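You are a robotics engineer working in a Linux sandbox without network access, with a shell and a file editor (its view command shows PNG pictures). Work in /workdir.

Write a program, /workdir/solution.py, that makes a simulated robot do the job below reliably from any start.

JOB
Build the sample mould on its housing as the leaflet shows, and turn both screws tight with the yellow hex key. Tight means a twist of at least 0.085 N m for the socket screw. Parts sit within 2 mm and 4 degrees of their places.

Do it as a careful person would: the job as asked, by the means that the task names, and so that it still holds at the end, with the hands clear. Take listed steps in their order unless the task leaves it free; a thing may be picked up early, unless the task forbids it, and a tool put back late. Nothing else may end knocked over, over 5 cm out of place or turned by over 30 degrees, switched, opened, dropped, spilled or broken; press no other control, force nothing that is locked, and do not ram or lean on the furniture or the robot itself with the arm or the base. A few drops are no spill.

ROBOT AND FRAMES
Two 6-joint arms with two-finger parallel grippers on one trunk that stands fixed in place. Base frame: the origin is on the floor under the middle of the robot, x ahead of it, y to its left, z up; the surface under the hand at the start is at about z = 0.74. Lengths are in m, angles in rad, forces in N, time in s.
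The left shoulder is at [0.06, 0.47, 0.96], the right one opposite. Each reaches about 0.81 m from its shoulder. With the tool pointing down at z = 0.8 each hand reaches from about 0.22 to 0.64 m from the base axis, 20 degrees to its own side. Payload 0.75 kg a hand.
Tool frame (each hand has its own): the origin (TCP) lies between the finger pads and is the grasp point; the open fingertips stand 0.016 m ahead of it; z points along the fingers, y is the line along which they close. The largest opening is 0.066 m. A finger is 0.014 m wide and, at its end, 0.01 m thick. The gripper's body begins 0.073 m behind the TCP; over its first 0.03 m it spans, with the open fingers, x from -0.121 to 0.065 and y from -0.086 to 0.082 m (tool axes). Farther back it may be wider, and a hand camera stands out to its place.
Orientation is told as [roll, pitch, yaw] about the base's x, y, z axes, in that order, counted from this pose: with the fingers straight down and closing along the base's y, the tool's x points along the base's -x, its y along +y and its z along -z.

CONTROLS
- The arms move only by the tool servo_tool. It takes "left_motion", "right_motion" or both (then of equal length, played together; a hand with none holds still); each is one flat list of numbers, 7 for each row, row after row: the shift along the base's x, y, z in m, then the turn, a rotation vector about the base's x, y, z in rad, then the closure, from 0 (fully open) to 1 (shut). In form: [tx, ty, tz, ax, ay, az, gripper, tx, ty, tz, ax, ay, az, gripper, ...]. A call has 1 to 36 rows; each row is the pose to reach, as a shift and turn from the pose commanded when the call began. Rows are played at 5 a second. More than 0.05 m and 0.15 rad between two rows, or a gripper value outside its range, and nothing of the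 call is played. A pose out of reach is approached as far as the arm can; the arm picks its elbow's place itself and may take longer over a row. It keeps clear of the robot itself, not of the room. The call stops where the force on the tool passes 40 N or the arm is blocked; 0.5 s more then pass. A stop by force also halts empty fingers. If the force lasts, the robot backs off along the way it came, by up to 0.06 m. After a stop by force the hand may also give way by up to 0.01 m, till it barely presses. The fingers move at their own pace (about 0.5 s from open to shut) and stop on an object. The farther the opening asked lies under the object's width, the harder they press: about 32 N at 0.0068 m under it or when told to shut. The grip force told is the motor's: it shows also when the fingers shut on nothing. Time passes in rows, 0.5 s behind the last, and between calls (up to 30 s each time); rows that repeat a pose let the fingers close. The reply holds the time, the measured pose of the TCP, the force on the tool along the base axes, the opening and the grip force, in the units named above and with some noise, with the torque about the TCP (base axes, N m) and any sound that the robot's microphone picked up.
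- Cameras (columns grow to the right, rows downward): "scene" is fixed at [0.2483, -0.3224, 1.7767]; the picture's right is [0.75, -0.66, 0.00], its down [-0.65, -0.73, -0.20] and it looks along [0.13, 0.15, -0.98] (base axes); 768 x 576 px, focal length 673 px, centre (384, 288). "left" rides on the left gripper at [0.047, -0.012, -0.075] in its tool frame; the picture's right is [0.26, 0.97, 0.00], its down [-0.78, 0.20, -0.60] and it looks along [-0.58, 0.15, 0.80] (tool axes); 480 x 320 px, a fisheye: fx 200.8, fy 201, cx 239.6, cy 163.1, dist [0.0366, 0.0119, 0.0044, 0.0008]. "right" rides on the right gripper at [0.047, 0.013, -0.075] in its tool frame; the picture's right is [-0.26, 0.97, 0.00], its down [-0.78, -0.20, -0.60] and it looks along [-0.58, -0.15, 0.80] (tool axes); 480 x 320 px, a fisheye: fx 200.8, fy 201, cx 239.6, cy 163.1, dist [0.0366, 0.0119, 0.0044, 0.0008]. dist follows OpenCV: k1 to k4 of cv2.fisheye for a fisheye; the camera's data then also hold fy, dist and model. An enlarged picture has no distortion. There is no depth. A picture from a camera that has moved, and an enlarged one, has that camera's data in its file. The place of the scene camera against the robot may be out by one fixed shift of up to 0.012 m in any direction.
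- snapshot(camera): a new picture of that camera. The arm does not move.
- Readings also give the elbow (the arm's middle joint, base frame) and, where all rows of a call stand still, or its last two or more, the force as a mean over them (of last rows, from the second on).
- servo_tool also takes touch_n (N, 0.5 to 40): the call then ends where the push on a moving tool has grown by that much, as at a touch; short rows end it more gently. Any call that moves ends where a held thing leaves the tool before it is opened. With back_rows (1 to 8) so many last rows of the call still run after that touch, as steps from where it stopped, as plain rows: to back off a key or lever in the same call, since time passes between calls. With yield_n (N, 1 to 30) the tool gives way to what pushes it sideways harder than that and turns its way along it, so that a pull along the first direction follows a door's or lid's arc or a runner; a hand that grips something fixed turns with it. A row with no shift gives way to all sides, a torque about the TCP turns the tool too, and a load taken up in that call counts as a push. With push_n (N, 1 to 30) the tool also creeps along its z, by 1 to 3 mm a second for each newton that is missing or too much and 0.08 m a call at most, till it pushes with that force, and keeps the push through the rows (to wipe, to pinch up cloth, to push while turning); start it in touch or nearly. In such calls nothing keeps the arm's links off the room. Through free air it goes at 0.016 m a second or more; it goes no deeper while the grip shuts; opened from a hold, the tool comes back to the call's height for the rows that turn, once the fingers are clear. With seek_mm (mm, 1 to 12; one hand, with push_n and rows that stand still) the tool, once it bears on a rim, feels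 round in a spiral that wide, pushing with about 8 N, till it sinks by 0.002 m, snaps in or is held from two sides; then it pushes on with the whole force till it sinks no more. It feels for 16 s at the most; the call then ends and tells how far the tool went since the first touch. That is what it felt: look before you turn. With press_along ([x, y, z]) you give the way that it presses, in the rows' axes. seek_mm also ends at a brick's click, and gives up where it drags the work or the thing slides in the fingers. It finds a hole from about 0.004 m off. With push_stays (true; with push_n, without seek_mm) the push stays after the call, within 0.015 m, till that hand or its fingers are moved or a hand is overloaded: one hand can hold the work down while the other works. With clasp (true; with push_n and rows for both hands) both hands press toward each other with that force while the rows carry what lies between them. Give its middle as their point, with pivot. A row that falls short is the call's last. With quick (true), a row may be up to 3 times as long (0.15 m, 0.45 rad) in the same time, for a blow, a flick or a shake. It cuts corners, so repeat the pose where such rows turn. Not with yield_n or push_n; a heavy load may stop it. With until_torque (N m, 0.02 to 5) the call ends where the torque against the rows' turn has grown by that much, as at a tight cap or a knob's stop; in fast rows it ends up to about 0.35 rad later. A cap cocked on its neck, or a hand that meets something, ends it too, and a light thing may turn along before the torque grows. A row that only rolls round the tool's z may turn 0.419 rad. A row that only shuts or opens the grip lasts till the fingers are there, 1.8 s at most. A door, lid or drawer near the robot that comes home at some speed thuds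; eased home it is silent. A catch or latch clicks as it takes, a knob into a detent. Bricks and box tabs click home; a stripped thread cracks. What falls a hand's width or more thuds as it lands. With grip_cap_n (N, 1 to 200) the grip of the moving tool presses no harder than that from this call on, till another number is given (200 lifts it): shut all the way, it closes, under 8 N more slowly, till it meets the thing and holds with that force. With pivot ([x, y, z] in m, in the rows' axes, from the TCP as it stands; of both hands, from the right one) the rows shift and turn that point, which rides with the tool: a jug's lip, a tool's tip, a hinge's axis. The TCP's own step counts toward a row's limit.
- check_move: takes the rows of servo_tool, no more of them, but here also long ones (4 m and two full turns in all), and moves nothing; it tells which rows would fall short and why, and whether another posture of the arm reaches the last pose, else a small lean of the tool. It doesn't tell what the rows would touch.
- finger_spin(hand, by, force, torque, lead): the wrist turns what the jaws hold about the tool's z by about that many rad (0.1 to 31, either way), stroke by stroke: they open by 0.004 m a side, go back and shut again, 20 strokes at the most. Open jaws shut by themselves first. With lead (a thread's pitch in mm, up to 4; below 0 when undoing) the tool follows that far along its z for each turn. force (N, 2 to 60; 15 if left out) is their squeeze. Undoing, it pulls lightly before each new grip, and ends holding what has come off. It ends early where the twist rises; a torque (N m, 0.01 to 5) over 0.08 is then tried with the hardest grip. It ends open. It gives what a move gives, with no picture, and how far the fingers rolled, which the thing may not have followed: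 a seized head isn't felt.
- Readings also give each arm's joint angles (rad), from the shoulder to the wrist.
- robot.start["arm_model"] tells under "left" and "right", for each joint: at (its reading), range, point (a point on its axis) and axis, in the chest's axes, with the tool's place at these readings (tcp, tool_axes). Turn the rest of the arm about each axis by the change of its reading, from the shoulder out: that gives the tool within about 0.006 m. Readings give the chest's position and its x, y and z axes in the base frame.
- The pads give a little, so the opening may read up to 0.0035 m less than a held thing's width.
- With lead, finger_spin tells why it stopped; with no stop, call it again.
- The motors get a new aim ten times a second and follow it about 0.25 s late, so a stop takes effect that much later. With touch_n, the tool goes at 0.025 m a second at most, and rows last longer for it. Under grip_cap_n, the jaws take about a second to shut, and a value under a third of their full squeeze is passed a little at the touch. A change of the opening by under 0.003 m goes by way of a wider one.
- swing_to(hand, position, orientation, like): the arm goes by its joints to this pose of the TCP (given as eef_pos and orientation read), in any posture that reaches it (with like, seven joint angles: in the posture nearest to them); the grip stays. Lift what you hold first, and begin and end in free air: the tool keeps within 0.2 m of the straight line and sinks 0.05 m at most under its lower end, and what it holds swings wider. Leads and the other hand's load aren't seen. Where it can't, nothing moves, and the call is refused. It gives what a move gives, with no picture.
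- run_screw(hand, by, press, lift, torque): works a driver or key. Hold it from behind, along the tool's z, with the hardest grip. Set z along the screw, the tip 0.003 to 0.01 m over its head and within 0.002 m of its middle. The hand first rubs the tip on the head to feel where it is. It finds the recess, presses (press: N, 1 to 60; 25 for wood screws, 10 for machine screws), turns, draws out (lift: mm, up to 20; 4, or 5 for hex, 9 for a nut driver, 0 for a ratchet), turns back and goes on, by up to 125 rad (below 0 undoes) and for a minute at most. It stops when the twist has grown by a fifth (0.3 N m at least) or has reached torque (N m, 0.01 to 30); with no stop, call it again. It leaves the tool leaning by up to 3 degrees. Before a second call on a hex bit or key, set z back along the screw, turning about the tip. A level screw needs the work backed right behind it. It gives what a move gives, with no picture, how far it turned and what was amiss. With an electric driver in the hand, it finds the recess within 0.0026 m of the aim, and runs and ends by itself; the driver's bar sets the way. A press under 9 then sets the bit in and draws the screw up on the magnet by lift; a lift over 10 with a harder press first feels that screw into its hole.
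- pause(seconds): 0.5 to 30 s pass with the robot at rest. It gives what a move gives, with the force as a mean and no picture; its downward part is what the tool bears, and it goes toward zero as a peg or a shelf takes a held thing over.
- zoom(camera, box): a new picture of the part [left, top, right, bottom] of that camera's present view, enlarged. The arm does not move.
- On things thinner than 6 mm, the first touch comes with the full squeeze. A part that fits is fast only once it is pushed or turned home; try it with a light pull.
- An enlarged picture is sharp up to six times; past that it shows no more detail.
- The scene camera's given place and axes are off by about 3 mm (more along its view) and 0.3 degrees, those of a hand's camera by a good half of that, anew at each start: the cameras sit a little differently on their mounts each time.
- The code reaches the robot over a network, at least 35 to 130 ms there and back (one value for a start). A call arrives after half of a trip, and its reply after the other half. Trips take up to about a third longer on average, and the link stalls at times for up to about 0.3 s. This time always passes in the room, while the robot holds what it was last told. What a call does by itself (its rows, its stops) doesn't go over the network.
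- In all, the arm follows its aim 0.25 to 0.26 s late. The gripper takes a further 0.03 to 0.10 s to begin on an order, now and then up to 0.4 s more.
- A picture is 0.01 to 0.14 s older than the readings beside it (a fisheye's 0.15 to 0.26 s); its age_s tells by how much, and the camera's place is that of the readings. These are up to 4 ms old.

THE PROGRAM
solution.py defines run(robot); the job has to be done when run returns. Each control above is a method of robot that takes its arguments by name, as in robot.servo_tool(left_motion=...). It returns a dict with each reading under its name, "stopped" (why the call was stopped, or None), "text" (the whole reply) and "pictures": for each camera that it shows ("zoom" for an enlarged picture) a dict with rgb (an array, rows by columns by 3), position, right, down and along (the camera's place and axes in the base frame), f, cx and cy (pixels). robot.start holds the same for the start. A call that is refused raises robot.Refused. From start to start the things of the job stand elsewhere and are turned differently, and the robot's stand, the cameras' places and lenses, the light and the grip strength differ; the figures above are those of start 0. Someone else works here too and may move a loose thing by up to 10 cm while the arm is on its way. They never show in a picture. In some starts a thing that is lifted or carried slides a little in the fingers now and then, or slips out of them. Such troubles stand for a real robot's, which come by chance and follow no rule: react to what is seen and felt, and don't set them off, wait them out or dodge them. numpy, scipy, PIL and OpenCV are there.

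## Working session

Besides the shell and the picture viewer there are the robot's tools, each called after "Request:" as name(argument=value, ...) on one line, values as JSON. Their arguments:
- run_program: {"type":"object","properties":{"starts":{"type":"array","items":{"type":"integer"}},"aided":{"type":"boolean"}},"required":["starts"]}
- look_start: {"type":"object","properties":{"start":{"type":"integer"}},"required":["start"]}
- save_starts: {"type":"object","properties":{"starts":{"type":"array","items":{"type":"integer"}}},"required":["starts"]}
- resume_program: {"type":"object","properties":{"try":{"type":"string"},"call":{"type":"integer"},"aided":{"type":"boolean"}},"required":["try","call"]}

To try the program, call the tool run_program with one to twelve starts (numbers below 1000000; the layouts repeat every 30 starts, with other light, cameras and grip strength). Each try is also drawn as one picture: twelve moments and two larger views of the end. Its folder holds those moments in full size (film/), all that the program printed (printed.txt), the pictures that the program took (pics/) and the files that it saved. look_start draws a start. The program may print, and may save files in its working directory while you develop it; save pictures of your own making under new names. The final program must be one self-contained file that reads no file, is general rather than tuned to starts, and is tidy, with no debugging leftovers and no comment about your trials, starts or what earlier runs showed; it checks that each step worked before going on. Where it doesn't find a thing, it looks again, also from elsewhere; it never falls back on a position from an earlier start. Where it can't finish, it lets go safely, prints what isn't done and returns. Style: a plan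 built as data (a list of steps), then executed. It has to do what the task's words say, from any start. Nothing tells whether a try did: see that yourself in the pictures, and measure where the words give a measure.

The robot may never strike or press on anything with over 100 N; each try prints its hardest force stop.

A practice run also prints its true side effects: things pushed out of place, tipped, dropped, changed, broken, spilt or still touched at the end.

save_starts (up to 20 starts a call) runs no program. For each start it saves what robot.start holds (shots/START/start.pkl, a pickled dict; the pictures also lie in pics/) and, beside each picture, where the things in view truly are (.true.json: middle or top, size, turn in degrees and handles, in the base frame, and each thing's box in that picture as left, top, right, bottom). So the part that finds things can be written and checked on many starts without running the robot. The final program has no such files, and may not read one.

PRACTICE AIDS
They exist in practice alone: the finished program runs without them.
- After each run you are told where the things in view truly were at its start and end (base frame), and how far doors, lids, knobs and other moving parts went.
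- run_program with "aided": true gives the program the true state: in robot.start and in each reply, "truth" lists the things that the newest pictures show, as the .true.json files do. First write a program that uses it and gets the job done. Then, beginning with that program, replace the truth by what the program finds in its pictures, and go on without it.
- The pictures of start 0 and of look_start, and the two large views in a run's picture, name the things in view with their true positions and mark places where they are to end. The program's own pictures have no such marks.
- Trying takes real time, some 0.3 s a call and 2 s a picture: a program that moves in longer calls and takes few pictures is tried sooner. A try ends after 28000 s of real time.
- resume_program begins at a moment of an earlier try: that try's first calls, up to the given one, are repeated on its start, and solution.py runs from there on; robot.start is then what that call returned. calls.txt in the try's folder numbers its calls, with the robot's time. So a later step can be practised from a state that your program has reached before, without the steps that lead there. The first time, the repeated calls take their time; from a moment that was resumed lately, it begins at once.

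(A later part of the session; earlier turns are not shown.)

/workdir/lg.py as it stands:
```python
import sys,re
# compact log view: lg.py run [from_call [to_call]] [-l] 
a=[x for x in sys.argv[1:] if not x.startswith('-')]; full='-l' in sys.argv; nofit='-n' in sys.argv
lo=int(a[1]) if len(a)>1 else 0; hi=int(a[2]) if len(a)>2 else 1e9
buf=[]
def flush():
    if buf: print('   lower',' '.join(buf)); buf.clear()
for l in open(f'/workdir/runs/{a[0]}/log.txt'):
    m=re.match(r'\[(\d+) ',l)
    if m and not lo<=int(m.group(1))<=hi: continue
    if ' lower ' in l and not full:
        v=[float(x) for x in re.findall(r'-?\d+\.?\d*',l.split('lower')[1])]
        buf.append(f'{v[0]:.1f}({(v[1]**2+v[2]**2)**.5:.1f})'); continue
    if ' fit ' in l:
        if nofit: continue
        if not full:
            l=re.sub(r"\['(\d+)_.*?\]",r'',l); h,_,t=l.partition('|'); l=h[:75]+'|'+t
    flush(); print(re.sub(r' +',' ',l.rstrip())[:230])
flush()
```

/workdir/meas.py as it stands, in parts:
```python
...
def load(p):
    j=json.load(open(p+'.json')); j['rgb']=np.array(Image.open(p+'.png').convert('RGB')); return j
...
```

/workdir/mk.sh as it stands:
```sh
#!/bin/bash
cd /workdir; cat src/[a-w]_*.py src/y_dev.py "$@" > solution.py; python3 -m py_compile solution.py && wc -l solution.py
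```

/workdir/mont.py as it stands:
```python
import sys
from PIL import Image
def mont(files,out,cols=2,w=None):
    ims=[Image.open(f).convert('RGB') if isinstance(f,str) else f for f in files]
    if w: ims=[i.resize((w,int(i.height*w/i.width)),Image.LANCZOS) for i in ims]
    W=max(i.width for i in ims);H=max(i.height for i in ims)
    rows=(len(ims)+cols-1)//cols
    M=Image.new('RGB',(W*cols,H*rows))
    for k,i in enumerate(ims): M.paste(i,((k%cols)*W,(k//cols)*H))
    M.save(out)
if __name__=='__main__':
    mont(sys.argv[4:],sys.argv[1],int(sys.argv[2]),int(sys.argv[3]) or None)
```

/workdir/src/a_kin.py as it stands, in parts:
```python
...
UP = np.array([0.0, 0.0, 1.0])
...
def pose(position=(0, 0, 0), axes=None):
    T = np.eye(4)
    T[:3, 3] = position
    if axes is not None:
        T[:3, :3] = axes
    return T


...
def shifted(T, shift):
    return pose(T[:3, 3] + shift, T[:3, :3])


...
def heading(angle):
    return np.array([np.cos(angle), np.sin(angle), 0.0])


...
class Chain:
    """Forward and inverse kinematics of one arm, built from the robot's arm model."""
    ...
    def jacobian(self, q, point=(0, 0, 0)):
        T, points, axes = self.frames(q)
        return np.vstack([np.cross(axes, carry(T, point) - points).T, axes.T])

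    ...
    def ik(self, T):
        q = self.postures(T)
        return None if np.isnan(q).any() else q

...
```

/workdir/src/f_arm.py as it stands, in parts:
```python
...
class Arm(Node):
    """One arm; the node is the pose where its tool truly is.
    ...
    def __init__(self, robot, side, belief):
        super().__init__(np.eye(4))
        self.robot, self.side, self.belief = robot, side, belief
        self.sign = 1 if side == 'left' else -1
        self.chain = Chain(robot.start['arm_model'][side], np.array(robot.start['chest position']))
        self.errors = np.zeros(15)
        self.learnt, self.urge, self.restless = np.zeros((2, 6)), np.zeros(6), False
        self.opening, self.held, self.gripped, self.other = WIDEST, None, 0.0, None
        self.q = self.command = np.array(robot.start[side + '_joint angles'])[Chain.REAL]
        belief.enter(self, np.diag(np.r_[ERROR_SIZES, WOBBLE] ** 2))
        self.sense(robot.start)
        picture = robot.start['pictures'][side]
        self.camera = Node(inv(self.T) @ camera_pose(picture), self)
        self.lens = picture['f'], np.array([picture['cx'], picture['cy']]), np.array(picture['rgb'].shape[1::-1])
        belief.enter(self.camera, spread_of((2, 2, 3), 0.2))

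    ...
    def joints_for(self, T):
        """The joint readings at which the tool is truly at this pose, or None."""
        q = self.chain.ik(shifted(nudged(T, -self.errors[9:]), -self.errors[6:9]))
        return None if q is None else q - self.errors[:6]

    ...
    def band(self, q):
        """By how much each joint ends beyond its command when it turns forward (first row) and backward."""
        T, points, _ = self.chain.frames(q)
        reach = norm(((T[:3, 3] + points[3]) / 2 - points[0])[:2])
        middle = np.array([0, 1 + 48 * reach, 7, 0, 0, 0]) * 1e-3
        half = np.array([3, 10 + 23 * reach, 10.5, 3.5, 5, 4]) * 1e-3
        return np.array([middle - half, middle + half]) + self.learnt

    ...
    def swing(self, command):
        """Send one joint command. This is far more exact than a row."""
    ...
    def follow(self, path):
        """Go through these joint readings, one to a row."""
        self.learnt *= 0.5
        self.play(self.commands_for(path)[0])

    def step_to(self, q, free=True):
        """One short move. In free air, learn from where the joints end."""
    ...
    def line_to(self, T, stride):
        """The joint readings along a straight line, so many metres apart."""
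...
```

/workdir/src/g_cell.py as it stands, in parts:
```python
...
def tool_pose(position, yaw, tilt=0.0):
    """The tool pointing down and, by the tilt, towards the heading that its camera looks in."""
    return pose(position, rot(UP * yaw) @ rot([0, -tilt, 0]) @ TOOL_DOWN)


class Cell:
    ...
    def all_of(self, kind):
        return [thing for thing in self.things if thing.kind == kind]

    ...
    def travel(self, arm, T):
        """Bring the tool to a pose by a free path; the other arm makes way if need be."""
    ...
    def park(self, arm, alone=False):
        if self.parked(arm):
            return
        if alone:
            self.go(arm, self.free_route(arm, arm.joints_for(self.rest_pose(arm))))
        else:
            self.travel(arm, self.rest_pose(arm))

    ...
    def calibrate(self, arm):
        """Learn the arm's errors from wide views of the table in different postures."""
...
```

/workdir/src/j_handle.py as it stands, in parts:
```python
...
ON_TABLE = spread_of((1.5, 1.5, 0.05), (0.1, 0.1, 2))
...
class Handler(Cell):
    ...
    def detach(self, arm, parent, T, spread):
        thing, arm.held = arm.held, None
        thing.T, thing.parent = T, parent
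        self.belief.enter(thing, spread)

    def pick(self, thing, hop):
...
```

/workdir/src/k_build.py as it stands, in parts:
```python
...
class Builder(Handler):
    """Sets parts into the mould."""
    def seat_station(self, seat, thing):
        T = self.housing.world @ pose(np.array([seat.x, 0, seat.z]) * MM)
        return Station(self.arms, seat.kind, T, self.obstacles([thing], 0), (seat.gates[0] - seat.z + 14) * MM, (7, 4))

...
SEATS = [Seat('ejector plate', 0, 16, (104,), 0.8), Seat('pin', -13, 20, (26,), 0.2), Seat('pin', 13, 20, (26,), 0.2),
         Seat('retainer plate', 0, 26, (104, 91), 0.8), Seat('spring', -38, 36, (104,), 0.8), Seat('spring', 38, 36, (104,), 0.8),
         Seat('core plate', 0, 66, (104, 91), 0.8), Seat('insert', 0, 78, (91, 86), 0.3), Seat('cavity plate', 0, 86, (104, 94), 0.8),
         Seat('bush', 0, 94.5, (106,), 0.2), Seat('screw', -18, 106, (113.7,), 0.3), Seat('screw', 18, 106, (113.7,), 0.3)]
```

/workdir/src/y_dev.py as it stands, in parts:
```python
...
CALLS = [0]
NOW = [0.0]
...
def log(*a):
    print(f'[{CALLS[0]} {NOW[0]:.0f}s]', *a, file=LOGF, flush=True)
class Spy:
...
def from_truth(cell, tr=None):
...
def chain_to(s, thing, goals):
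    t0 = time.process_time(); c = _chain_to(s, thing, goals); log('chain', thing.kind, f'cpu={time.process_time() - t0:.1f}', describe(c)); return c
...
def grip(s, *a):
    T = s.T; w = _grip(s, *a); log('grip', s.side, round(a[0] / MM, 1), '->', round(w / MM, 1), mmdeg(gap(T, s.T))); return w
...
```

View /workdir/v/a.png

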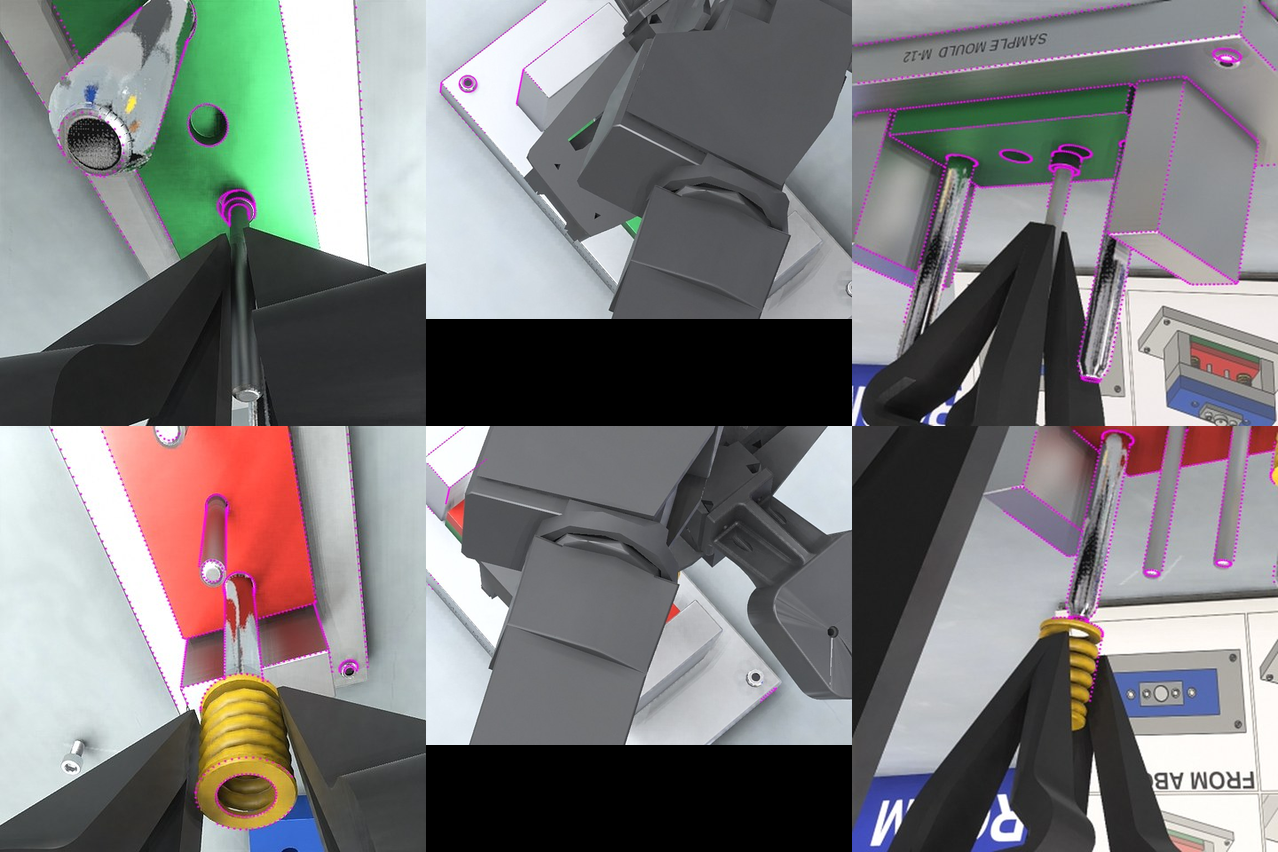

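```bash
cd /workdir && cat >> src/y_dev.py <<'E'
REC = []
_call = Arm.call
def call(s, control, **k):
    q0, t0 = s.q, NOW[0]; r = _call(s, control, **k)
    REC.append(dict(n=CALLS[0], side=s.side, control=control, q0=q0, q=s.q, dt=NOW[0] - t0, wrench=s.wrench, held=getattr(s.held, 'kind', None), stopped=r['stopped'], cmd=s.command))
    return r
Arm.call = call
_check = Arm.check
def check(s, r):
    REC[-1]['cmd'] = s.command; _check(s, r)
Arm.check = check
def dump(): pickle.dump(REC, open('rec.pkl', 'wb'))
E
cat > e12.py <<'E'
def run(robot):
    cell=Builder(Spy(robot)); from_truth(cell); L,R=cell.arms
    rg=np.random.default_rng(int(abs(robot.start['pictures']['scene']['position'][0])*1e5))
    cell.park(L); cell.calibrate(R)
    try:
        th=cell.all_of('core plate')[0]
        cell.pick(th,cell.chain_to(th,[cell.seat_station(SEATS[6],th)])[0])
    except Trouble as e: log('TROUBLE',e)
    for r in REC[-8:]: log(r['n'],r['wrench'],(r['q']-r['cmd'])*1e3,(r['q']-r['q0'])*1e3)
    cell.detach(R,None,th.world,ON_TABLE); R.grip(.066)
    try: cell.travel(R,tool_pose([.45,-.3,.95],.4,.3))
    except Trouble as e: log('TROUBLE',e)
    for r in list(np.arange(.5,.6,.0125))+list(np.arange(.59,.5,-.0125)):
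        try: R.step_to(R.joints_for(tool_pose(R.chain.shoulder+heading(0)*r+[0,0,-.02]+.2*np.array([np.sin(.3),0,-np.cos(.3)])*[1,1,1]+[0,0,0],0,.3)@pose([0,0,0])) if 0 else R.chain.ik(tool_pose(R.chain.shoulder+heading(.3)*r*np.cos(.3)+[0,0,r*np.sin(.3)-.2],.3,0)))
        except Trouble as e: log('TROUBLE',e)
        log(round(r,3),R.wrench)
    for pos,tilt in (([.5,-.2,.93],.3),([.48,-.3,.9],.5)):
        cell.travel(R,tool_pose(pos,1.2,tilt)); q0=R.q
        for k in range(60):
            b=R.band(R.q); u=rg.uniform(-1.3,1.3,6)*np.ptp(b,axis=0)/2
            R.swing(R.q-b.mean(0)+u)
    dump()
E
./mk.sh e12.py
```

```text
1692 solution.py
```

Request:
run_program(starts=[63,93], aided=true)

```text
start 63: the program ran to its end; ended at 172 s after 174 calls; force stops 1, the hardest at 40 N; side effects: none; picture: runs/018_start63/film.png
truly, at the start (base frame, m): ejector plate middle [0.391, 0.129, 0.745], turned 139.0 degrees; retainer plate middle [0.605, 0.188, 0.745], turned -52.0 degrees; core plate middle [0.564, 0.032, 0.75], turned 70.0 degrees; core insert middle [0.329, -0.195, 0.748], turned 43.0 degrees; cavity plate middle [0.477, -0.447, 0.75], turned -103.0 degrees; sprue bush middle [0.268, -0.494, 0.753], turned -156.0 degrees; ejector pin middle [0.33, 0.005, 0.78], turned -90.0 degrees; return spring middle [0.43, 0.231, 0.754], turned 92.0 degrees; ejector pin middle [0.33, -0.032, 0.78], turned -90.0 degrees; return spring middle [0.372, -0.271, 0.754], turned 146.0 degrees; socket screw middle [0.28, -0.163, 0.75], turned 79.0 degrees; socket screw middle [0.392, -0.306, 0.75], turned -14.0 degrees; t-handle hex key middle [0.42, -0.58, 0.796], turned -90.0 degrees
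truly, at the end (base frame, m): ejector plate middle [0.391, 0.129, 0.745], turned 139.0 degrees; retainer plate middle [0.605, 0.188, 0.745], turned -52.0 degrees; core plate middle [0.558, 0.027, 0.75], turned 70.0 degrees; core insert middle [0.329, -0.195, 0.748], turned 43.0 degrees; cavity plate middle [0.477, -0.447, 0.75], turned -103.0 degrees; sprue bush middle [0.268, -0.494, 0.753], turned -156.0 degrees; ejector pin middle [0.33, 0.005, 0.78], turned -90.0 degrees; return spring middle [0.43, 0.231, 0.754], turned 92.0 degrees; ejector pin middle [0.33, -0.032, 0.78], turned -90.0 degrees; return spring middle [0.372, -0.271, 0.754], turned 146.0 degrees; socket screw middle [0.28, -0.163, 0.75], turned 79.0 degrees; socket screw middle [0.392, -0.306, 0.75], turned -14.0 degrees; t-handle hex key middle [0.42, -0.58, 0.796], turned -90.0 degrees; leaflet middle [0.807, -0.214, 0.873], turned -97.0 degrees

start 93: the program ran to its end; ended at 172 s after 175 calls; force stops 1, the hardest at 40 N; side effects: none; picture: runs/018_start93/film.png
truly, at the start (base frame, m): ejector plate middle [0.391, 0.129, 0.745], turned 139.0 degrees; retainer plate middle [0.605, 0.188, 0.745], turned -52.0 degrees; core plate middle [0.564, 0.032, 0.75], turned 70.0 degrees; core insert middle [0.329, -0.195, 0.748], turned 43.0 degrees; cavity plate middle [0.477, -0.446, 0.75], turned -103.0 degrees; sprue bush middle [0.268, -0.494, 0.753], turned -156.0 degrees; ejector pin middle [0.33, 0.005, 0.78], turned -90.0 degrees; return spring middle [0.43, 0.231, 0.754], turned 92.0 degrees; ejector pin middle [0.33, -0.032, 0.78], turned -90.0 degrees; return spring middle [0.372, -0.271, 0.754], turned 146.0 degrees; socket screw middle [0.28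, -0.163, 0.75], turned 79.0 degrees; socket screw middle [0.392, -0.306, 0.75], turned -14.0 degrees; t-handle hex key middle [0.42, -0.58, 0.796], turned -90.0 degrees
truly, at the end (base frame, m): ejector plate middle [0.391, 0.129, 0.745], turned 139.0 degrees; retainer plate middle [0.605, 0.188, 0.745], turned -52.0 degrees; core plate middle [0.556, 0.027, 0.75], turned 70.0 degrees; core insert middle [0.329, -0.195, 0.748], turned 43.0 degrees; cavity plate middle [0.477, -0.446, 0.75], turned -103.0 degrees; sprue bush middle [0.268, -0.494, 0.753], turned -156.0 degrees; ejector pin middle [0.33, 0.005, 0.78], turned -90.0 degrees; return spring middle [0.43, 0.231, 0.754], turned 92.0 degrees; ejector pin middle [0.33, -0.032, 0.78], turned -90.0 degrees; return spring middle [0.372, -0.271, 0.754], turned 146.0 degrees; socket screw middle [0.28, -0.163, 0.75], turned 79.0 degrees; socket screw middle [0.392, -0.306, 0.75], turned -14.0 degrees; t-handle hex key middle [0.42, -0.58, 0.796], turned -90.0 degrees; leaflet middle [0.808, -0.213, 0.873], turned -97.0 degrees
```

```bash
cd /workdir; python3 lg.py 018_start63 10 -n | cut -c1-200; python3 lg.py 018_start93 10 -n | cut -c1-200 | head -14
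```

```text
[11 23s] chain core plate cpu=0.2 right G[-19.0, 0.0, 28.0] [0.56, 0.03] dir[0.26, 0.72, -0.64] op64 -> [0.5, -0.2] dir[-0.0, 0.77, -0.64] op57
[28 43s] grip right 41.0 -> 49.8 [-0.4 -0.49 -0.09 -0.13 0.22 0.04]
[31 46s] STOPPED swing_to stopped (right hand): the force on the tool passed its limit at 40 N (the readings are from after the stop); the commanded pose is now the measured one
[31 46s] TROUBLE the right hand was stopped: stopped (right hand): the force on the tool passed its limit at 40 N (the readings are from after the stop); the commanded pose is now the measured one
[31 46s] 24 [-5.2 -4.5 5.6 -0.02 0.09 0.26] [ 0.1188 4.4406 13.5594 13.7177 2.618 -21.7567] [ -0.0357 5.4412 1.404 24.0515 -8.201 -26.9844]
[31 46s] 25 [ 5. 3. 1.8 -0.05 0.16 0.26] [-2.5245 10.0248 -0.1567 2.8514 -0.7999 -5.7401] [ 0.4115 2.8718 -0.2267 -8.415 0.9469 8.2598]
[31 46s] 26 [-2.7 -2.7 3.5 0.05 -0.05 -0.12] [ -3.2926 9.4671 8.0614 11.1026 -0.7294 -14.8886] [-0.1565 1.5566 3.018 -0.0712 0.967 -0.8013]
[31 46s] 27 [-8.5 -4.8 0.8 0. -0.15 -0.26] [ -0.0698 28.6032 7.8492 -14.4459 0.9125 10.1616] [ -0.0698 -0.8978 1.2423 -25.6374 2.4608 24.0251]
[31 46s] 28 [-0.6 0.1 -0.1 0.11 0.02 -0.17] [-0.5659 28.7781 6.6279 4.2703 2.3169 -6.0219] [ -0.4961 0.1749 -1.2212 18.7162 1.4044 -16.1835]
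[31 46s] 29 [15.6 12.4 -8.6 0.16 -0.21 -0.13] [ 0.3304 49.3254 1.4656 2.2995 -7.3857 -4.0418] [ 0.8963 -1.366 1.3548 -5.7065 -2.8758 6.8295]
[31 46s] 30 [ 17.5 12.6 -12.5 -0.06 -0.1 -0.22] [ 0.5693 67.4384 0.3856 -9.8168 -6.7182 7.4311] [ 0.2389 -12.4519 10.7747 -37.6892 10.1958 40.7396]
[31 46s] 31 [-11.7 -8. 1.3 0.16 -0.27 -0.19] [ 3.0944 100.666 1.7628 -18.048 -6.1147 7.27 ] [ -1.0409 -5.3114 8.3825 -15.621 10.9452 10.3292]
[33 48s] grip right 66.0 -> 65.5 [ 0.54 -0.55 -0.22 -0.3 -0.14 0.02]
[36 54s] 0.5 [-15.6 -4.5 -1.5 0.1 -0.2 -0.01]
[37 55s] 0.512 [-17.2 -5.9 -1.9 0.2 -0.22 -0.02]
[38 56s] 0.525 [-18. -5.4 -2.3 -0.02 -0.21 -0.01]
[39 57s] 0.537 [-18.4 -5.3 -2.9 0.02 -0.33 0.05]
[40 58s] 0.55 [-20.1 -4.9 -2.5 0.01 -0.25 -0.04]
[41 59s] 0.562 [-21.6 -7.1 -3.9 0.16 -0.29 -0.04]
[42 60s] 0.575 [-23.2 -7.5 -3.8 0.18 -0.25 -0.01]
[43 61s] 0.587 [-26.2 -8.5 -5.7 -0.01 -0.25 -0.01]
[44 62s] 0.59 [-28.1 -8. -6. 0. -0.27 0.04]
[46 63s] 0.578 [27.7 8.4 2.4 -0.15 0.22 0.02]
[47 64s] 0.565 [25.1 7.6 2.1 -0.12 0.2 0.02]
[48 65s] 0.553 [23.1 7.3 1.2 -0.04 0.27 -0.01]
[49 66s] 0.54 [22.2 6.5 0. 0. 0.25 0. ]
[50 67s] 0.528 [20.7 5.6 0.5 -0.01 0.27 -0.01]
[51 68s] 0.515 [19.9 4.3 0.5 0.03 0.28 -0.02]
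[52 69s] 0.503 [18.3 5.2 -0.5 -0.12 0.23 0.06]
[11 24s] chain core plate cpu=0.2 right G[-19.0, -0.0, 28.0] [0.56, 0.03] dir[0.25, 0.72, -0.64] op64 -> [0.5, -0.2] dir[-0.0, 0.77, -0.64] op57
[27 42s] grip right 41.0 -> 49.7 [-0.5 -0.36 -0.21 -0.06 0.25 0.14]
[32 47s] STOPPED swing_to stopped (right hand): the force on the tool passed its limit at 40 N (the readings are from after the stop); the commanded pose is now the measured one
[32 47s] TROUBLE the right hand was stopped: stopped (right hand): the force on the tool passed its limit at 40 N (the readings are from after the stop); the commanded pose is now the measured one
[32 47s] 25 [ 5.8 3.9 1.1 -0.01 -0.09 -0.09] [-0.3235 12.6104 -0.1943 6.9404 -1.2854 -9.3312] [-0.2045 1.388 1.8539 6.3918 1.6667 -3.9809]
[32 47s] 26 [-2.1 -1.4 0.1 -0.04 -0.22 -0.17] [ 0.2829 29.6892 7.7858 0.7089 -0.3588 -4.2314] [-0.3576 -0.3322 1.1759 0.148 2.4454 0.5165]
[32 47s] 27 [ 2.4 3. -0.3 0.2 -0.04 -0.11] [-0.3425 30.1296 5.8393 -3.0577 2.9851 -0.7122] [-0.6254 0.4403 -1.9465 -3.7666 3.344 3.5193]
[32 47s] 28 [18.1 12.5 -6.6 0.09 -0.23 -0.05] [ -0.4974 49.2775 0.9614 6.2483 -5.0302 -12.7817] [-0.1549 -1.879 4.751 5.5237 0.258 -7.4123]
[32 47s] 29 [ 18.6 12.9 -11.2 0.03 -0.21 -0.22] [ 0.1862 65.2769 2.8646 -2.1265 -8.3908 -3.0709] [ 0.6836 -14.4578 14.5001 -33.0068 6.4434 38.0255]
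[32 47s] 30 [ 17.7 13.7 -20. 0.14 -0.24 -0.28] [ 1.7825 96.1848 2.6879 -4.2929 -2.8715 3.2886] [ -1.6044 -5.1875 0.0545 -23.5931 16.5203 32.0012]
[32 47s] 31 [ 13.2 8.6 -15.1 0. -0.13 -0.18] [ -1.6418 77.5837 1.5542 -14.9523 0.4522 8.0922] [ -0.2943 -0.8453 -1.2838 -10.6595 3.3237 4.8036]
[32 47s] 32 [-2.5 -0.9 -0.3 -0.14 -0.01 0.02] [ -2.3068 128.1673 2.9406 13.1464 -4.012 -24.4483] [ 0.963 -1.8369 7.8665 4.5998 0.4202 -9.1376]
[34 49s] grip right 66.0 -> 65.7 [ 0.2 -0.2 0.11 -0. 0. -0. ]
[37 55s] 0.5 [-15.7 -5. -2.3 0.12 -0.22 -0.02]
```

```bash
cd /workdir && cat > g15.py <<'E'
from dev import *
st=pickle.load(open('shots/3/start.pkl','rb')); C=Chain(st['arm_model']['right'],np.array(st['chest position']))
np.set_printoptions(precision=2)
R=pickle.load(open('runs/018_start93/rec.pkl','rb'))
for r in R:
    r['tau']=C.jacobian(r['q']).T@r['wrench']
    if 23<=r['n']<=34 or r['n'] in (37,41,45,47,52): print(r['n'],r['q'],r['tau'],np.round((r['q']-r['cmd'])*1e3),np.round((r['q']-r['q0'])*1e3))
ims=[]
for run in ('63','93'):
  R=[r for r in pickle.load(open(f'runs/018_start{run}/rec.pkl','rb')) if r['control']=='swing_to'][-120:]
  for part in (R[:60],R[60:]):
    tau=np.array([C.jacobian(r['q']).T@r['wrench'] for r in part]); lag=np.array([r['q']-r['cmd'] for r in part]); u0=np.array([r['cmd']-r['q0'] for r in part]); dq=np.array([r['q']-r['q0'] for r in part])
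    print(part[0]['q'])
    for j in range(3):
        k,b=np.polyfit(lag[:,j],tau[:,j],1); print(' j',j,'k',round(k),'centre',round(-b/k*1e3,1),'resid mrad',round((tau[:,j]-k*lag[:,j]-b).std()/k*1e3,2),'tau range',np.percentile(tau[:,j],[2,98]))
        if run=='93':
            im=np.full((260,420,3),255,np.uint8); sx=(30,5,9)[j]; cx=(0,-24,-7)[j]
            for g in range(-60,60,(1,10,5)[j]): x=int(210+(g-cx)*sx); cv2.line(im,(x,0),(x,260),(220,)*3); cv2.putText(im,str(g),(x,255),0,.35,(0,0,0))
            for g in range(-10,11,2): cv2.line(im,(0,130-g*14),(420,130-g*14),(220,)*3 if g else (0,0,0))
            for a,b in zip(u0[:,j],dq[:,j]): cv2.circle(im,(int(210+(a*1e3-cx)*sx),int(130-b*14e3)),3,(0,0,200),-1)
            ims.append(Image.fromarray(im))
mont(ims,'v/a.png',3)
E
OMP_NUM_THREADS=1 python3 g15.py
```

```text
23 [ 0.64  1.08  0.99  1.05  0.48 -1.4 ] [ 1.97 -1.04  2.43 -0.24  2.15 -0.01] [-1.  7. 15. -6. -0.  3.] [ -0.  -0.  -6. -10.  -0.   8.]
24 [ 0.64  1.1   0.98  1.06  0.47 -1.4 ] [ 1.75 -1.39  2.39 -0.19  2.29  0.03] [-2.  5. 19.  1.  1. -3.] [ 1. 13. -5.  6. -4. -8.]
25 [ 0.64  1.1   0.98  1.07  0.47 -1.41] [-0.9  -2.13 -2.39  0.32 -1.07 -0.01] [-0. 13. -0.  7. -1. -9.] [-0.  1.  2.  6.  2. -4.]
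26 [ 0.64  1.1   0.98  1.07  0.48 -1.41] [ 0.13  0.25  0.49 -0.15  0.05 -0.06] [ 0. 30.  8.  1. -0. -4.] [-0. -0.  1.  0.  2.  1.]
27 [ 0.64  1.1   0.98  1.06  0.48 -1.4 ] [ 0.25 -0.64 -1.04  0.34 -0.4   0.1 ] [-0. 30.  6. -3.  3. -1.] [-1.  0. -2. -4.  3.  4.]
28 [ 0.64  1.09  0.99  1.07  0.48 -1.41] [-2.42  0.19 -3.61  0.33 -2.81 -0.11] [ -0.  49.   1.   6.  -5. -13.] [-0. -2.  5.  6.  0. -7.]
29 [ 0.64  1.08  1.    1.04  0.49 -1.37] [-2.62  3.29 -2.    0.08 -2.9  -0.  ] [ 0. 65.  3. -2. -8. -3.] [  1. -14.  15. -33.   6.  38.]
30 [ 0.64  1.08  1.    1.01  0.5  -1.34] [-1.86  9.26  1.39 -0.42 -2.51  0.05] [ 2. 96.  3. -4. -3.  3.] [ -2.  -5.   0. -24.  17.  32.]
31 [ 0.64  1.07  1.    1.    0.51 -1.34] [-2.16  7.31  1.47 -0.49 -1.88  0.02] [ -2.  78.   2. -15.   0.   8.] [ -0.  -1.  -1. -11.   3.   5.]
32 [ 0.64  1.07  1.01  1.01  0.51 -1.35] [ 0.76  0.75  0.9  -0.2   0.46 -0.06] [ -2. 128.   3.  13.  -4. -24.] [ 1. -2.  8.  5.  0. -9.]
33 [ 0.64  1.07  1.01  1.    0.51 -1.34] [ 1.02  1.25  1.92 -0.19  0.82 -0.02] [ -0.  30.   8. -10.  -0.   2.] [ -0.  -0.   1. -10.  -0.   2.]
34 [ 0.64  1.07  1.01  1.01  0.51 -1.35] [-0.82  0.79 -0.23 -0.1  -0.37 -0.05] [-1. 31.  7. -0.  1.  0.] [-0.  0. -1. 10.  1. -2.]
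37 [ 0.3   0.48  1.4  -0.    1.26  0.01] [-0.09  1.7   5.2   0.04  3.05  0.02] [ 4.  1. 20. -1. -7.  1.] [ -99.  398. -482.  -36.  400.   44.]
41 [ 0.3   0.65  1.06 -0.    1.44 -0.  ] [ 0.24  1.83  5.41  0.17  3.84 -0.  ] [ 4.  7. 12. -1.  2. -4.] [ -0.  46. -94.   0.  48.   1.]
45 [0.3  0.85 0.65 0.   1.64 0.  ] [-0.17  3.32  6.27  0.01  5.32 -0.01] [-1.  7. 15. -1. -3.  3.] [ -0.  19. -36.  -2.  15.  -0.]
47 [ 0.3   0.77  0.81  0.    1.56 -0.  ] [-0.02 -2.19 -6.56  0.05 -5.59  0.03] [-1. 53. -3.  1.  4.  0.] [ -0. -81. 164.  -0. -83.  -6.]
52 [ 0.3   0.52  1.31  0.    1.3  -0.  ] [ 0.06 -0.22 -5.01  0.05 -3.72 -0.01] [-3. 46.  1.  2. -2. -6.] [  1. -43.  92.  -1. -56.  -0.]
[ 0.47  0.43  1.44  0.26  1.04 -0.87]
 j 0 k 125 centre 0.4 resid mrad 3.24 tau range [-0.84  0.73]
 j 1 k 73 centre 12.6 resid mrad 18.79 tau range [-2.33  3.77]
 j 2 k 346 centre 6.7 resid mrad 4.73 tau range [-4.43  4.77]
[ 0.19  0.26  1.87  0.62  0.79 -1.41]
 j 0 k 16 centre -2.4 resid mrad 45.16 tau range [-1.55  1.24]
 j 1 k 55 centre 7.8 resid mrad 19.8 tau range [-1.69  3.26]
 j 2 k 345 centre 5.5 resid mrad 3.24 tau range [-4.05  4.28]
[ 0.47  0.41  1.44  0.25  1.03 -0.86]
 j 0 k 13 centre 5.1 resid mrad 32.39 tau range [-1.03  0.73]
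 j 1 k 43 centre 14.6 resid mrad 31.68 tau range [-2.18  3.06]
 j 2 k 339 centre 6.8 resid mrad 4.92 tau range [-4.71  5.1 ]
[ 0.19  0.25  1.88  0.62  0.78 -1.41]
 j 0 k 110 centre 0.6 resid mrad 5.71 tau range [-1.26  0.98]
 j 1 k 71 centre 11.3 resid mrad 15.11 tau range [-2.16  3.47]
 j 2 k 389 centre 5.0 resid mrad 3.0 tau range [-3.61  4.34]
```

View /workdir/v/a.png

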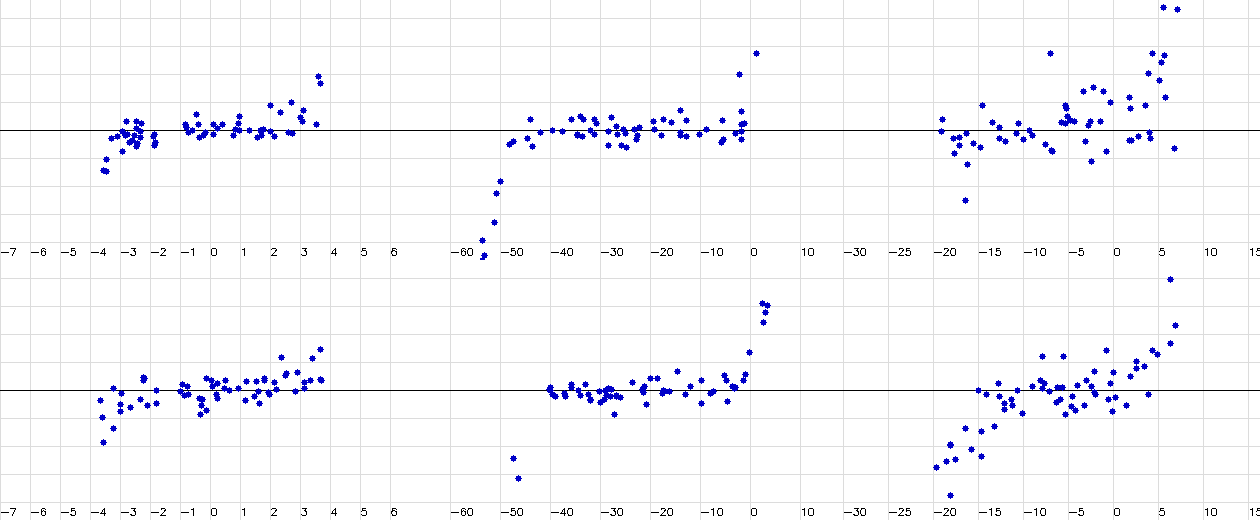

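```bash
cd /workdir && cat > e12.py <<'E'
def run(robot):
    cell=Builder(Spy(robot)); from_truth(cell); L,R=cell.arms
    cell.park(L); cell.calibrate(R)
    def sweep(rs):
      for r in rs:
        T=tool_pose(R.chain.shoulder*[1,1,0]+heading(.2)*r+[0,0,.89],.2,.7)
        try:
            R.follow(R.line_to(shifted(T,UP*.02),.03)); R.step_to(R.joints_for(T),False); down=(R.q-R.command)*1e3
            for k in range(4):
                q0=R.q; c=R.command.copy(); c[1]=min(c[1],R.q[1]-R.band(R.q)[1][1])-.012; c[2]=R.q[2]-R.band(R.q)[1][2]-.004*(k+1); R.swing(c)
                log(r,k,'down',down[1:5].round(),'lag',((R.q-R.command)*1e3)[1:5].round(),'band',(R.band(R.q)[:,1]*1e3).round(),'moved',((R.q-q0)*1e3)[1:3].round(),R.wrench[:3])
        except Trouble as e: log('TROUBLE',e)
    cell.travel(R,tool_pose(R.chain.shoulder*[1,1,0]+heading(.2)*.45+[0,0,.92],.2,.7))
    sweep((.5,.7))
    th=cell.all_of('cavity plate')[0]
    cell.pick(th,cell.chain_to(th,[cell.seat_station(SEATS[8],th)])[0])
    cell.travel(R,tool_pose(R.chain.shoulder*[1,1,0]+heading(.2)*.45+[0,0,.92],.2,.7))
    sweep((.5,.58,.62,.66,.7))
    dump()
E
./mk.sh e12.py
```

```text
1689 solution.py
```

Request:
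run_program(starts=[63], aided=true)

```text
start 63: the program ran to its end; ended at 98 s after 87 calls; force stops 0; side effects: md cavity is still touched; picture: runs/019_start63/film.png
truly, at the start (base frame, m): ejector plate middle [0.391, 0.129, 0.745], turned 139.0 degrees; retainer plate middle [0.605, 0.188, 0.745], turned -52.0 degrees; core plate middle [0.564, 0.032, 0.75], turned 70.0 degrees; core insert middle [0.329, -0.195, 0.748], turned 43.0 degrees; cavity plate middle [0.477, -0.447, 0.75], turned -103.0 degrees; sprue bush middle [0.268, -0.494, 0.753], turned -156.0 degrees; ejector pin middle [0.33, 0.005, 0.78], turned -90.0 degrees; return spring middle [0.43, 0.231, 0.754], turned 92.0 degrees; ejector pin middle [0.33, -0.032, 0.78], turned -90.0 degrees; return spring middle [0.372, -0.271, 0.754], turned 146.0 degrees; socket screw middle [0.28, -0.163, 0.75], turned 79.0 degrees; socket screw middle [0.392, -0.306, 0.75], turned -14.0 degrees; t-handle hex key middle [0.42, -0.58, 0.796], turned -90.0 degrees
truly, at the end (base frame, m): ejector plate middle [0.391, 0.129, 0.745], turned 139.0 degrees; retainer plate middle [0.605, 0.188, 0.745], turned -52.0 degrees; core plate middle [0.564, 0.032, 0.75], turned 70.0 degrees; core insert middle [0.329, -0.195, 0.748], turned 43.0 degrees; cavity plate middle [0.762, -0.327, 0.901], turned -168.0 degrees; sprue bush middle [0.268, -0.494, 0.753], turned -156.0 degrees; ejector pin middle [0.33, 0.005, 0.78], turned -90.0 degrees; return spring middle [0.43, 0.231, 0.754], turned 92.0 degrees; ejector pin middle [0.33, -0.032, 0.78], turned -90.0 degrees; return spring middle [0.372, -0.271, 0.754], turned 146.0 degrees; socket screw middle [0.28, -0.163, 0.75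], turned 79.0 degrees; socket screw middle [0.392, -0.306, 0.75], turned -14.0 degrees; leaflet middle [0.823, -0.217, 0.873], turned -94.0 degrees; t-handle hex key middle [0.42, -0.58, 0.796], turned -90.0 degrees
```

```bash
cd /workdir; python3 lg.py 019_start63 10 -n | cut -c1-170
```

```text
[16 31s] 0.5 0 down [ 1. -5. -1. 15.] lag [43. 14. 6. 3.] band [ 2. 42.] moved [-11. -7.] [-0.9 0.3 -8.2]
[17 32s] 0.5 1 down [ 1. -5. -1. 15.] lag [43. 15. 14. 2.] band [ 2. 42.] moved [-12. -11.] [-1.1 0.8 -8.7]
[18 33s] 0.5 2 down [ 1. -5. -1. 15.] lag [ 41. 12. -40. 7.] band [ 2. 42.] moved [-14. -18.] [-0.2 -0.3 -8. ]
[19 34s] 0.5 3 down [ 1. -5. -1. 15.] lag [41. 16. -5. 4.] band [ 2. 43.] moved [-13. -18.] [ 0.8 0.5 -6.5]
[23 38s] 0.7 0 down [ 9. -8. -12. 13.] lag [60. 12. 4. 5.] band [ 7. 56.] moved [ -8. -10.] [-1.6 -1. -6.8]
[24 39s] 0.7 1 down [ 9. -8. -12. 13.] lag [60. 10. -4. 8.] band [ 7. 56.] moved [-13. -15.] [-0.7 -0.5 -7.2]
[25 40s] 0.7 2 down [ 9. -8. -12. 13.] lag [58. 13. -1. 4.] band [ 7. 56.] moved [-14. -17.] [-1.5 0.1 -7.5]
[26 40s] 0.7 3 down [ 9. -8. -12. 13.] lag [60. 13. -0. 5.] band [ 7. 56.] moved [-10. -21.] [ 0.2 0.1 -6.3]
[26 40s] chain cavity plate cpu=0.2 right G[2.0, 0.0, 20.0] [0.48, -0.45] dir[0.0, -0.0, -1.0] op64 -> [0.5, -0.2] dir[-0.0, 0.0, -1.0] op57
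[45 60s] grip right 41.0 -> 50.0 [-0.49 -0.03 0.22 -0.1 0.13 -0. ]
[56 72s] 0.5 0 down [ 7. 2. -2. 6.] lag [53. 17. 8. 4.] band [ 3. 45.] moved [-4. -3.] [ -0.2 -0.3 -13.6]
[57 72s] 0.5 1 down [ 7. 2. -2. 6.] lag [53. 16. 25. 5.] band [ 3. 45.] moved [-12. -7.] [ -0.7 0.9 -12.3]
[58 73s] 0.5 2 down [ 7. 2. -2. 6.] lag [52. 15. -4. 9.] band [ 3. 45.] moved [-13. -13.] [ 0.2 0.4 -13.6]
[59 74s] 0.5 3 down [ 7. 2. -2. 6.] lag [52. 16. 5. 9.] band [ 3. 46.] moved [-12. -16.] [ -0.1 0.2 -12.7]
[63 78s] 0.58 0 down [11. -1. 7. 13.] lag [61. 19. -4. 8.] band [ 4. 49.] moved [-0. -2.] [ 0.4 0.3 -10.9]
[64 79s] 0.58 1 down [11. -1. 7. 13.] lag [ 60. 18. -11. 6.] band [ 4. 49.] moved [-12. -7.] [ 1.3 -0.8 -10.5]
[65 79s] 0.58 2 down [11. -1. 7. 13.] lag [60. 16. -6. 9.] band [ 4. 49.] moved [-12. -12.] [ 5.1 1.2 -10.5]
[66 80s] 0.58 3 down [11. -1. 7. 13.] lag [60. 17. 1. 9.] band [ 4. 50.] moved [-12. -16.] [ -0.2 -0.9 -11.6]
[70 84s] 0.62 0 down [11. -0. 6. 13.] lag [62. 22. 9. 2.] band [ 5. 51.] moved [-1. 1.] [ -0.6 -0.1 -10.4]
[71 84s] 0.62 1 down [11. -0. 6. 13.] lag [66. 11. 2. 14.] band [ 5. 51.] moved [ -8. -14.] [ 0.5 1.1 -11.2]
[72 85s] 0.62 2 down [11. -0. 6. 13.] lag [65. 20. -6. 6.] band [ 5. 51.] moved [-13. -9.] [ 0.7 -0.2 -11.1]
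[73 86s] 0.62 3 down [11. -0. 6. 13.] lag [64. 18. -8. 6.] band [ 5. 51.] moved [-13. -15.] [ 0.3 -0.4 -11.8]
[77 90s] 0.66 0 down [14. 1. 1. 10.] lag [64. 20. 7. 6.] band [ 6. 53.] moved [-1. -2.] [ -2.9 -0.2 -10.3]
[78 91s] 0.66 1 down [14. 1. 1. 10.] lag [69. 19. 7. 7.] band [ 6. 54.] moved [-7. -6.] [ 0.3 1.6 -11.2]
[79 91s] 0.66 2 down [14. 1. 1. 10.] lag [69. 20. 7. 5.] band [ 6. 54.] moved [-12. -9.] [ 0.8 0.7 -10.7]
[80 92s] 0.66 3 down [14. 1. 1. 10.] lag [70. 15. 7. 8.] band [ 6. 54.] moved [-10. -18.] [ 1.3 -0.3 -11. ]
[84 96s] 0.7 0 down [16. -3. 3. 16.] lag [69. 17. 2. 8.] band [ 7. 56.] moved [ 0. -5.] [ -3.2 0. -10.7]
[85 97s] 0.7 1 down [16. -3. 3. 16.] lag [78. 11. 1. 11.] band [ 7. 56.] moved [ -2. -14.] [16. 3.4 -9. ]
[86 98s] 0.7 2 down [16. -3. 3. 16.] lag [88. 14. 3. 10.] band [ 7. 56.] moved [ -2. -15.] [ 6.8 1.5 -13.4]
[87 98s] 0.7 3 down [16. -3. 3. 16.] lag [99. 10. 6. 13.] band [ 7. 57.] moved [ -1. -23.] [ 11.3 3.5 -14.4]
```

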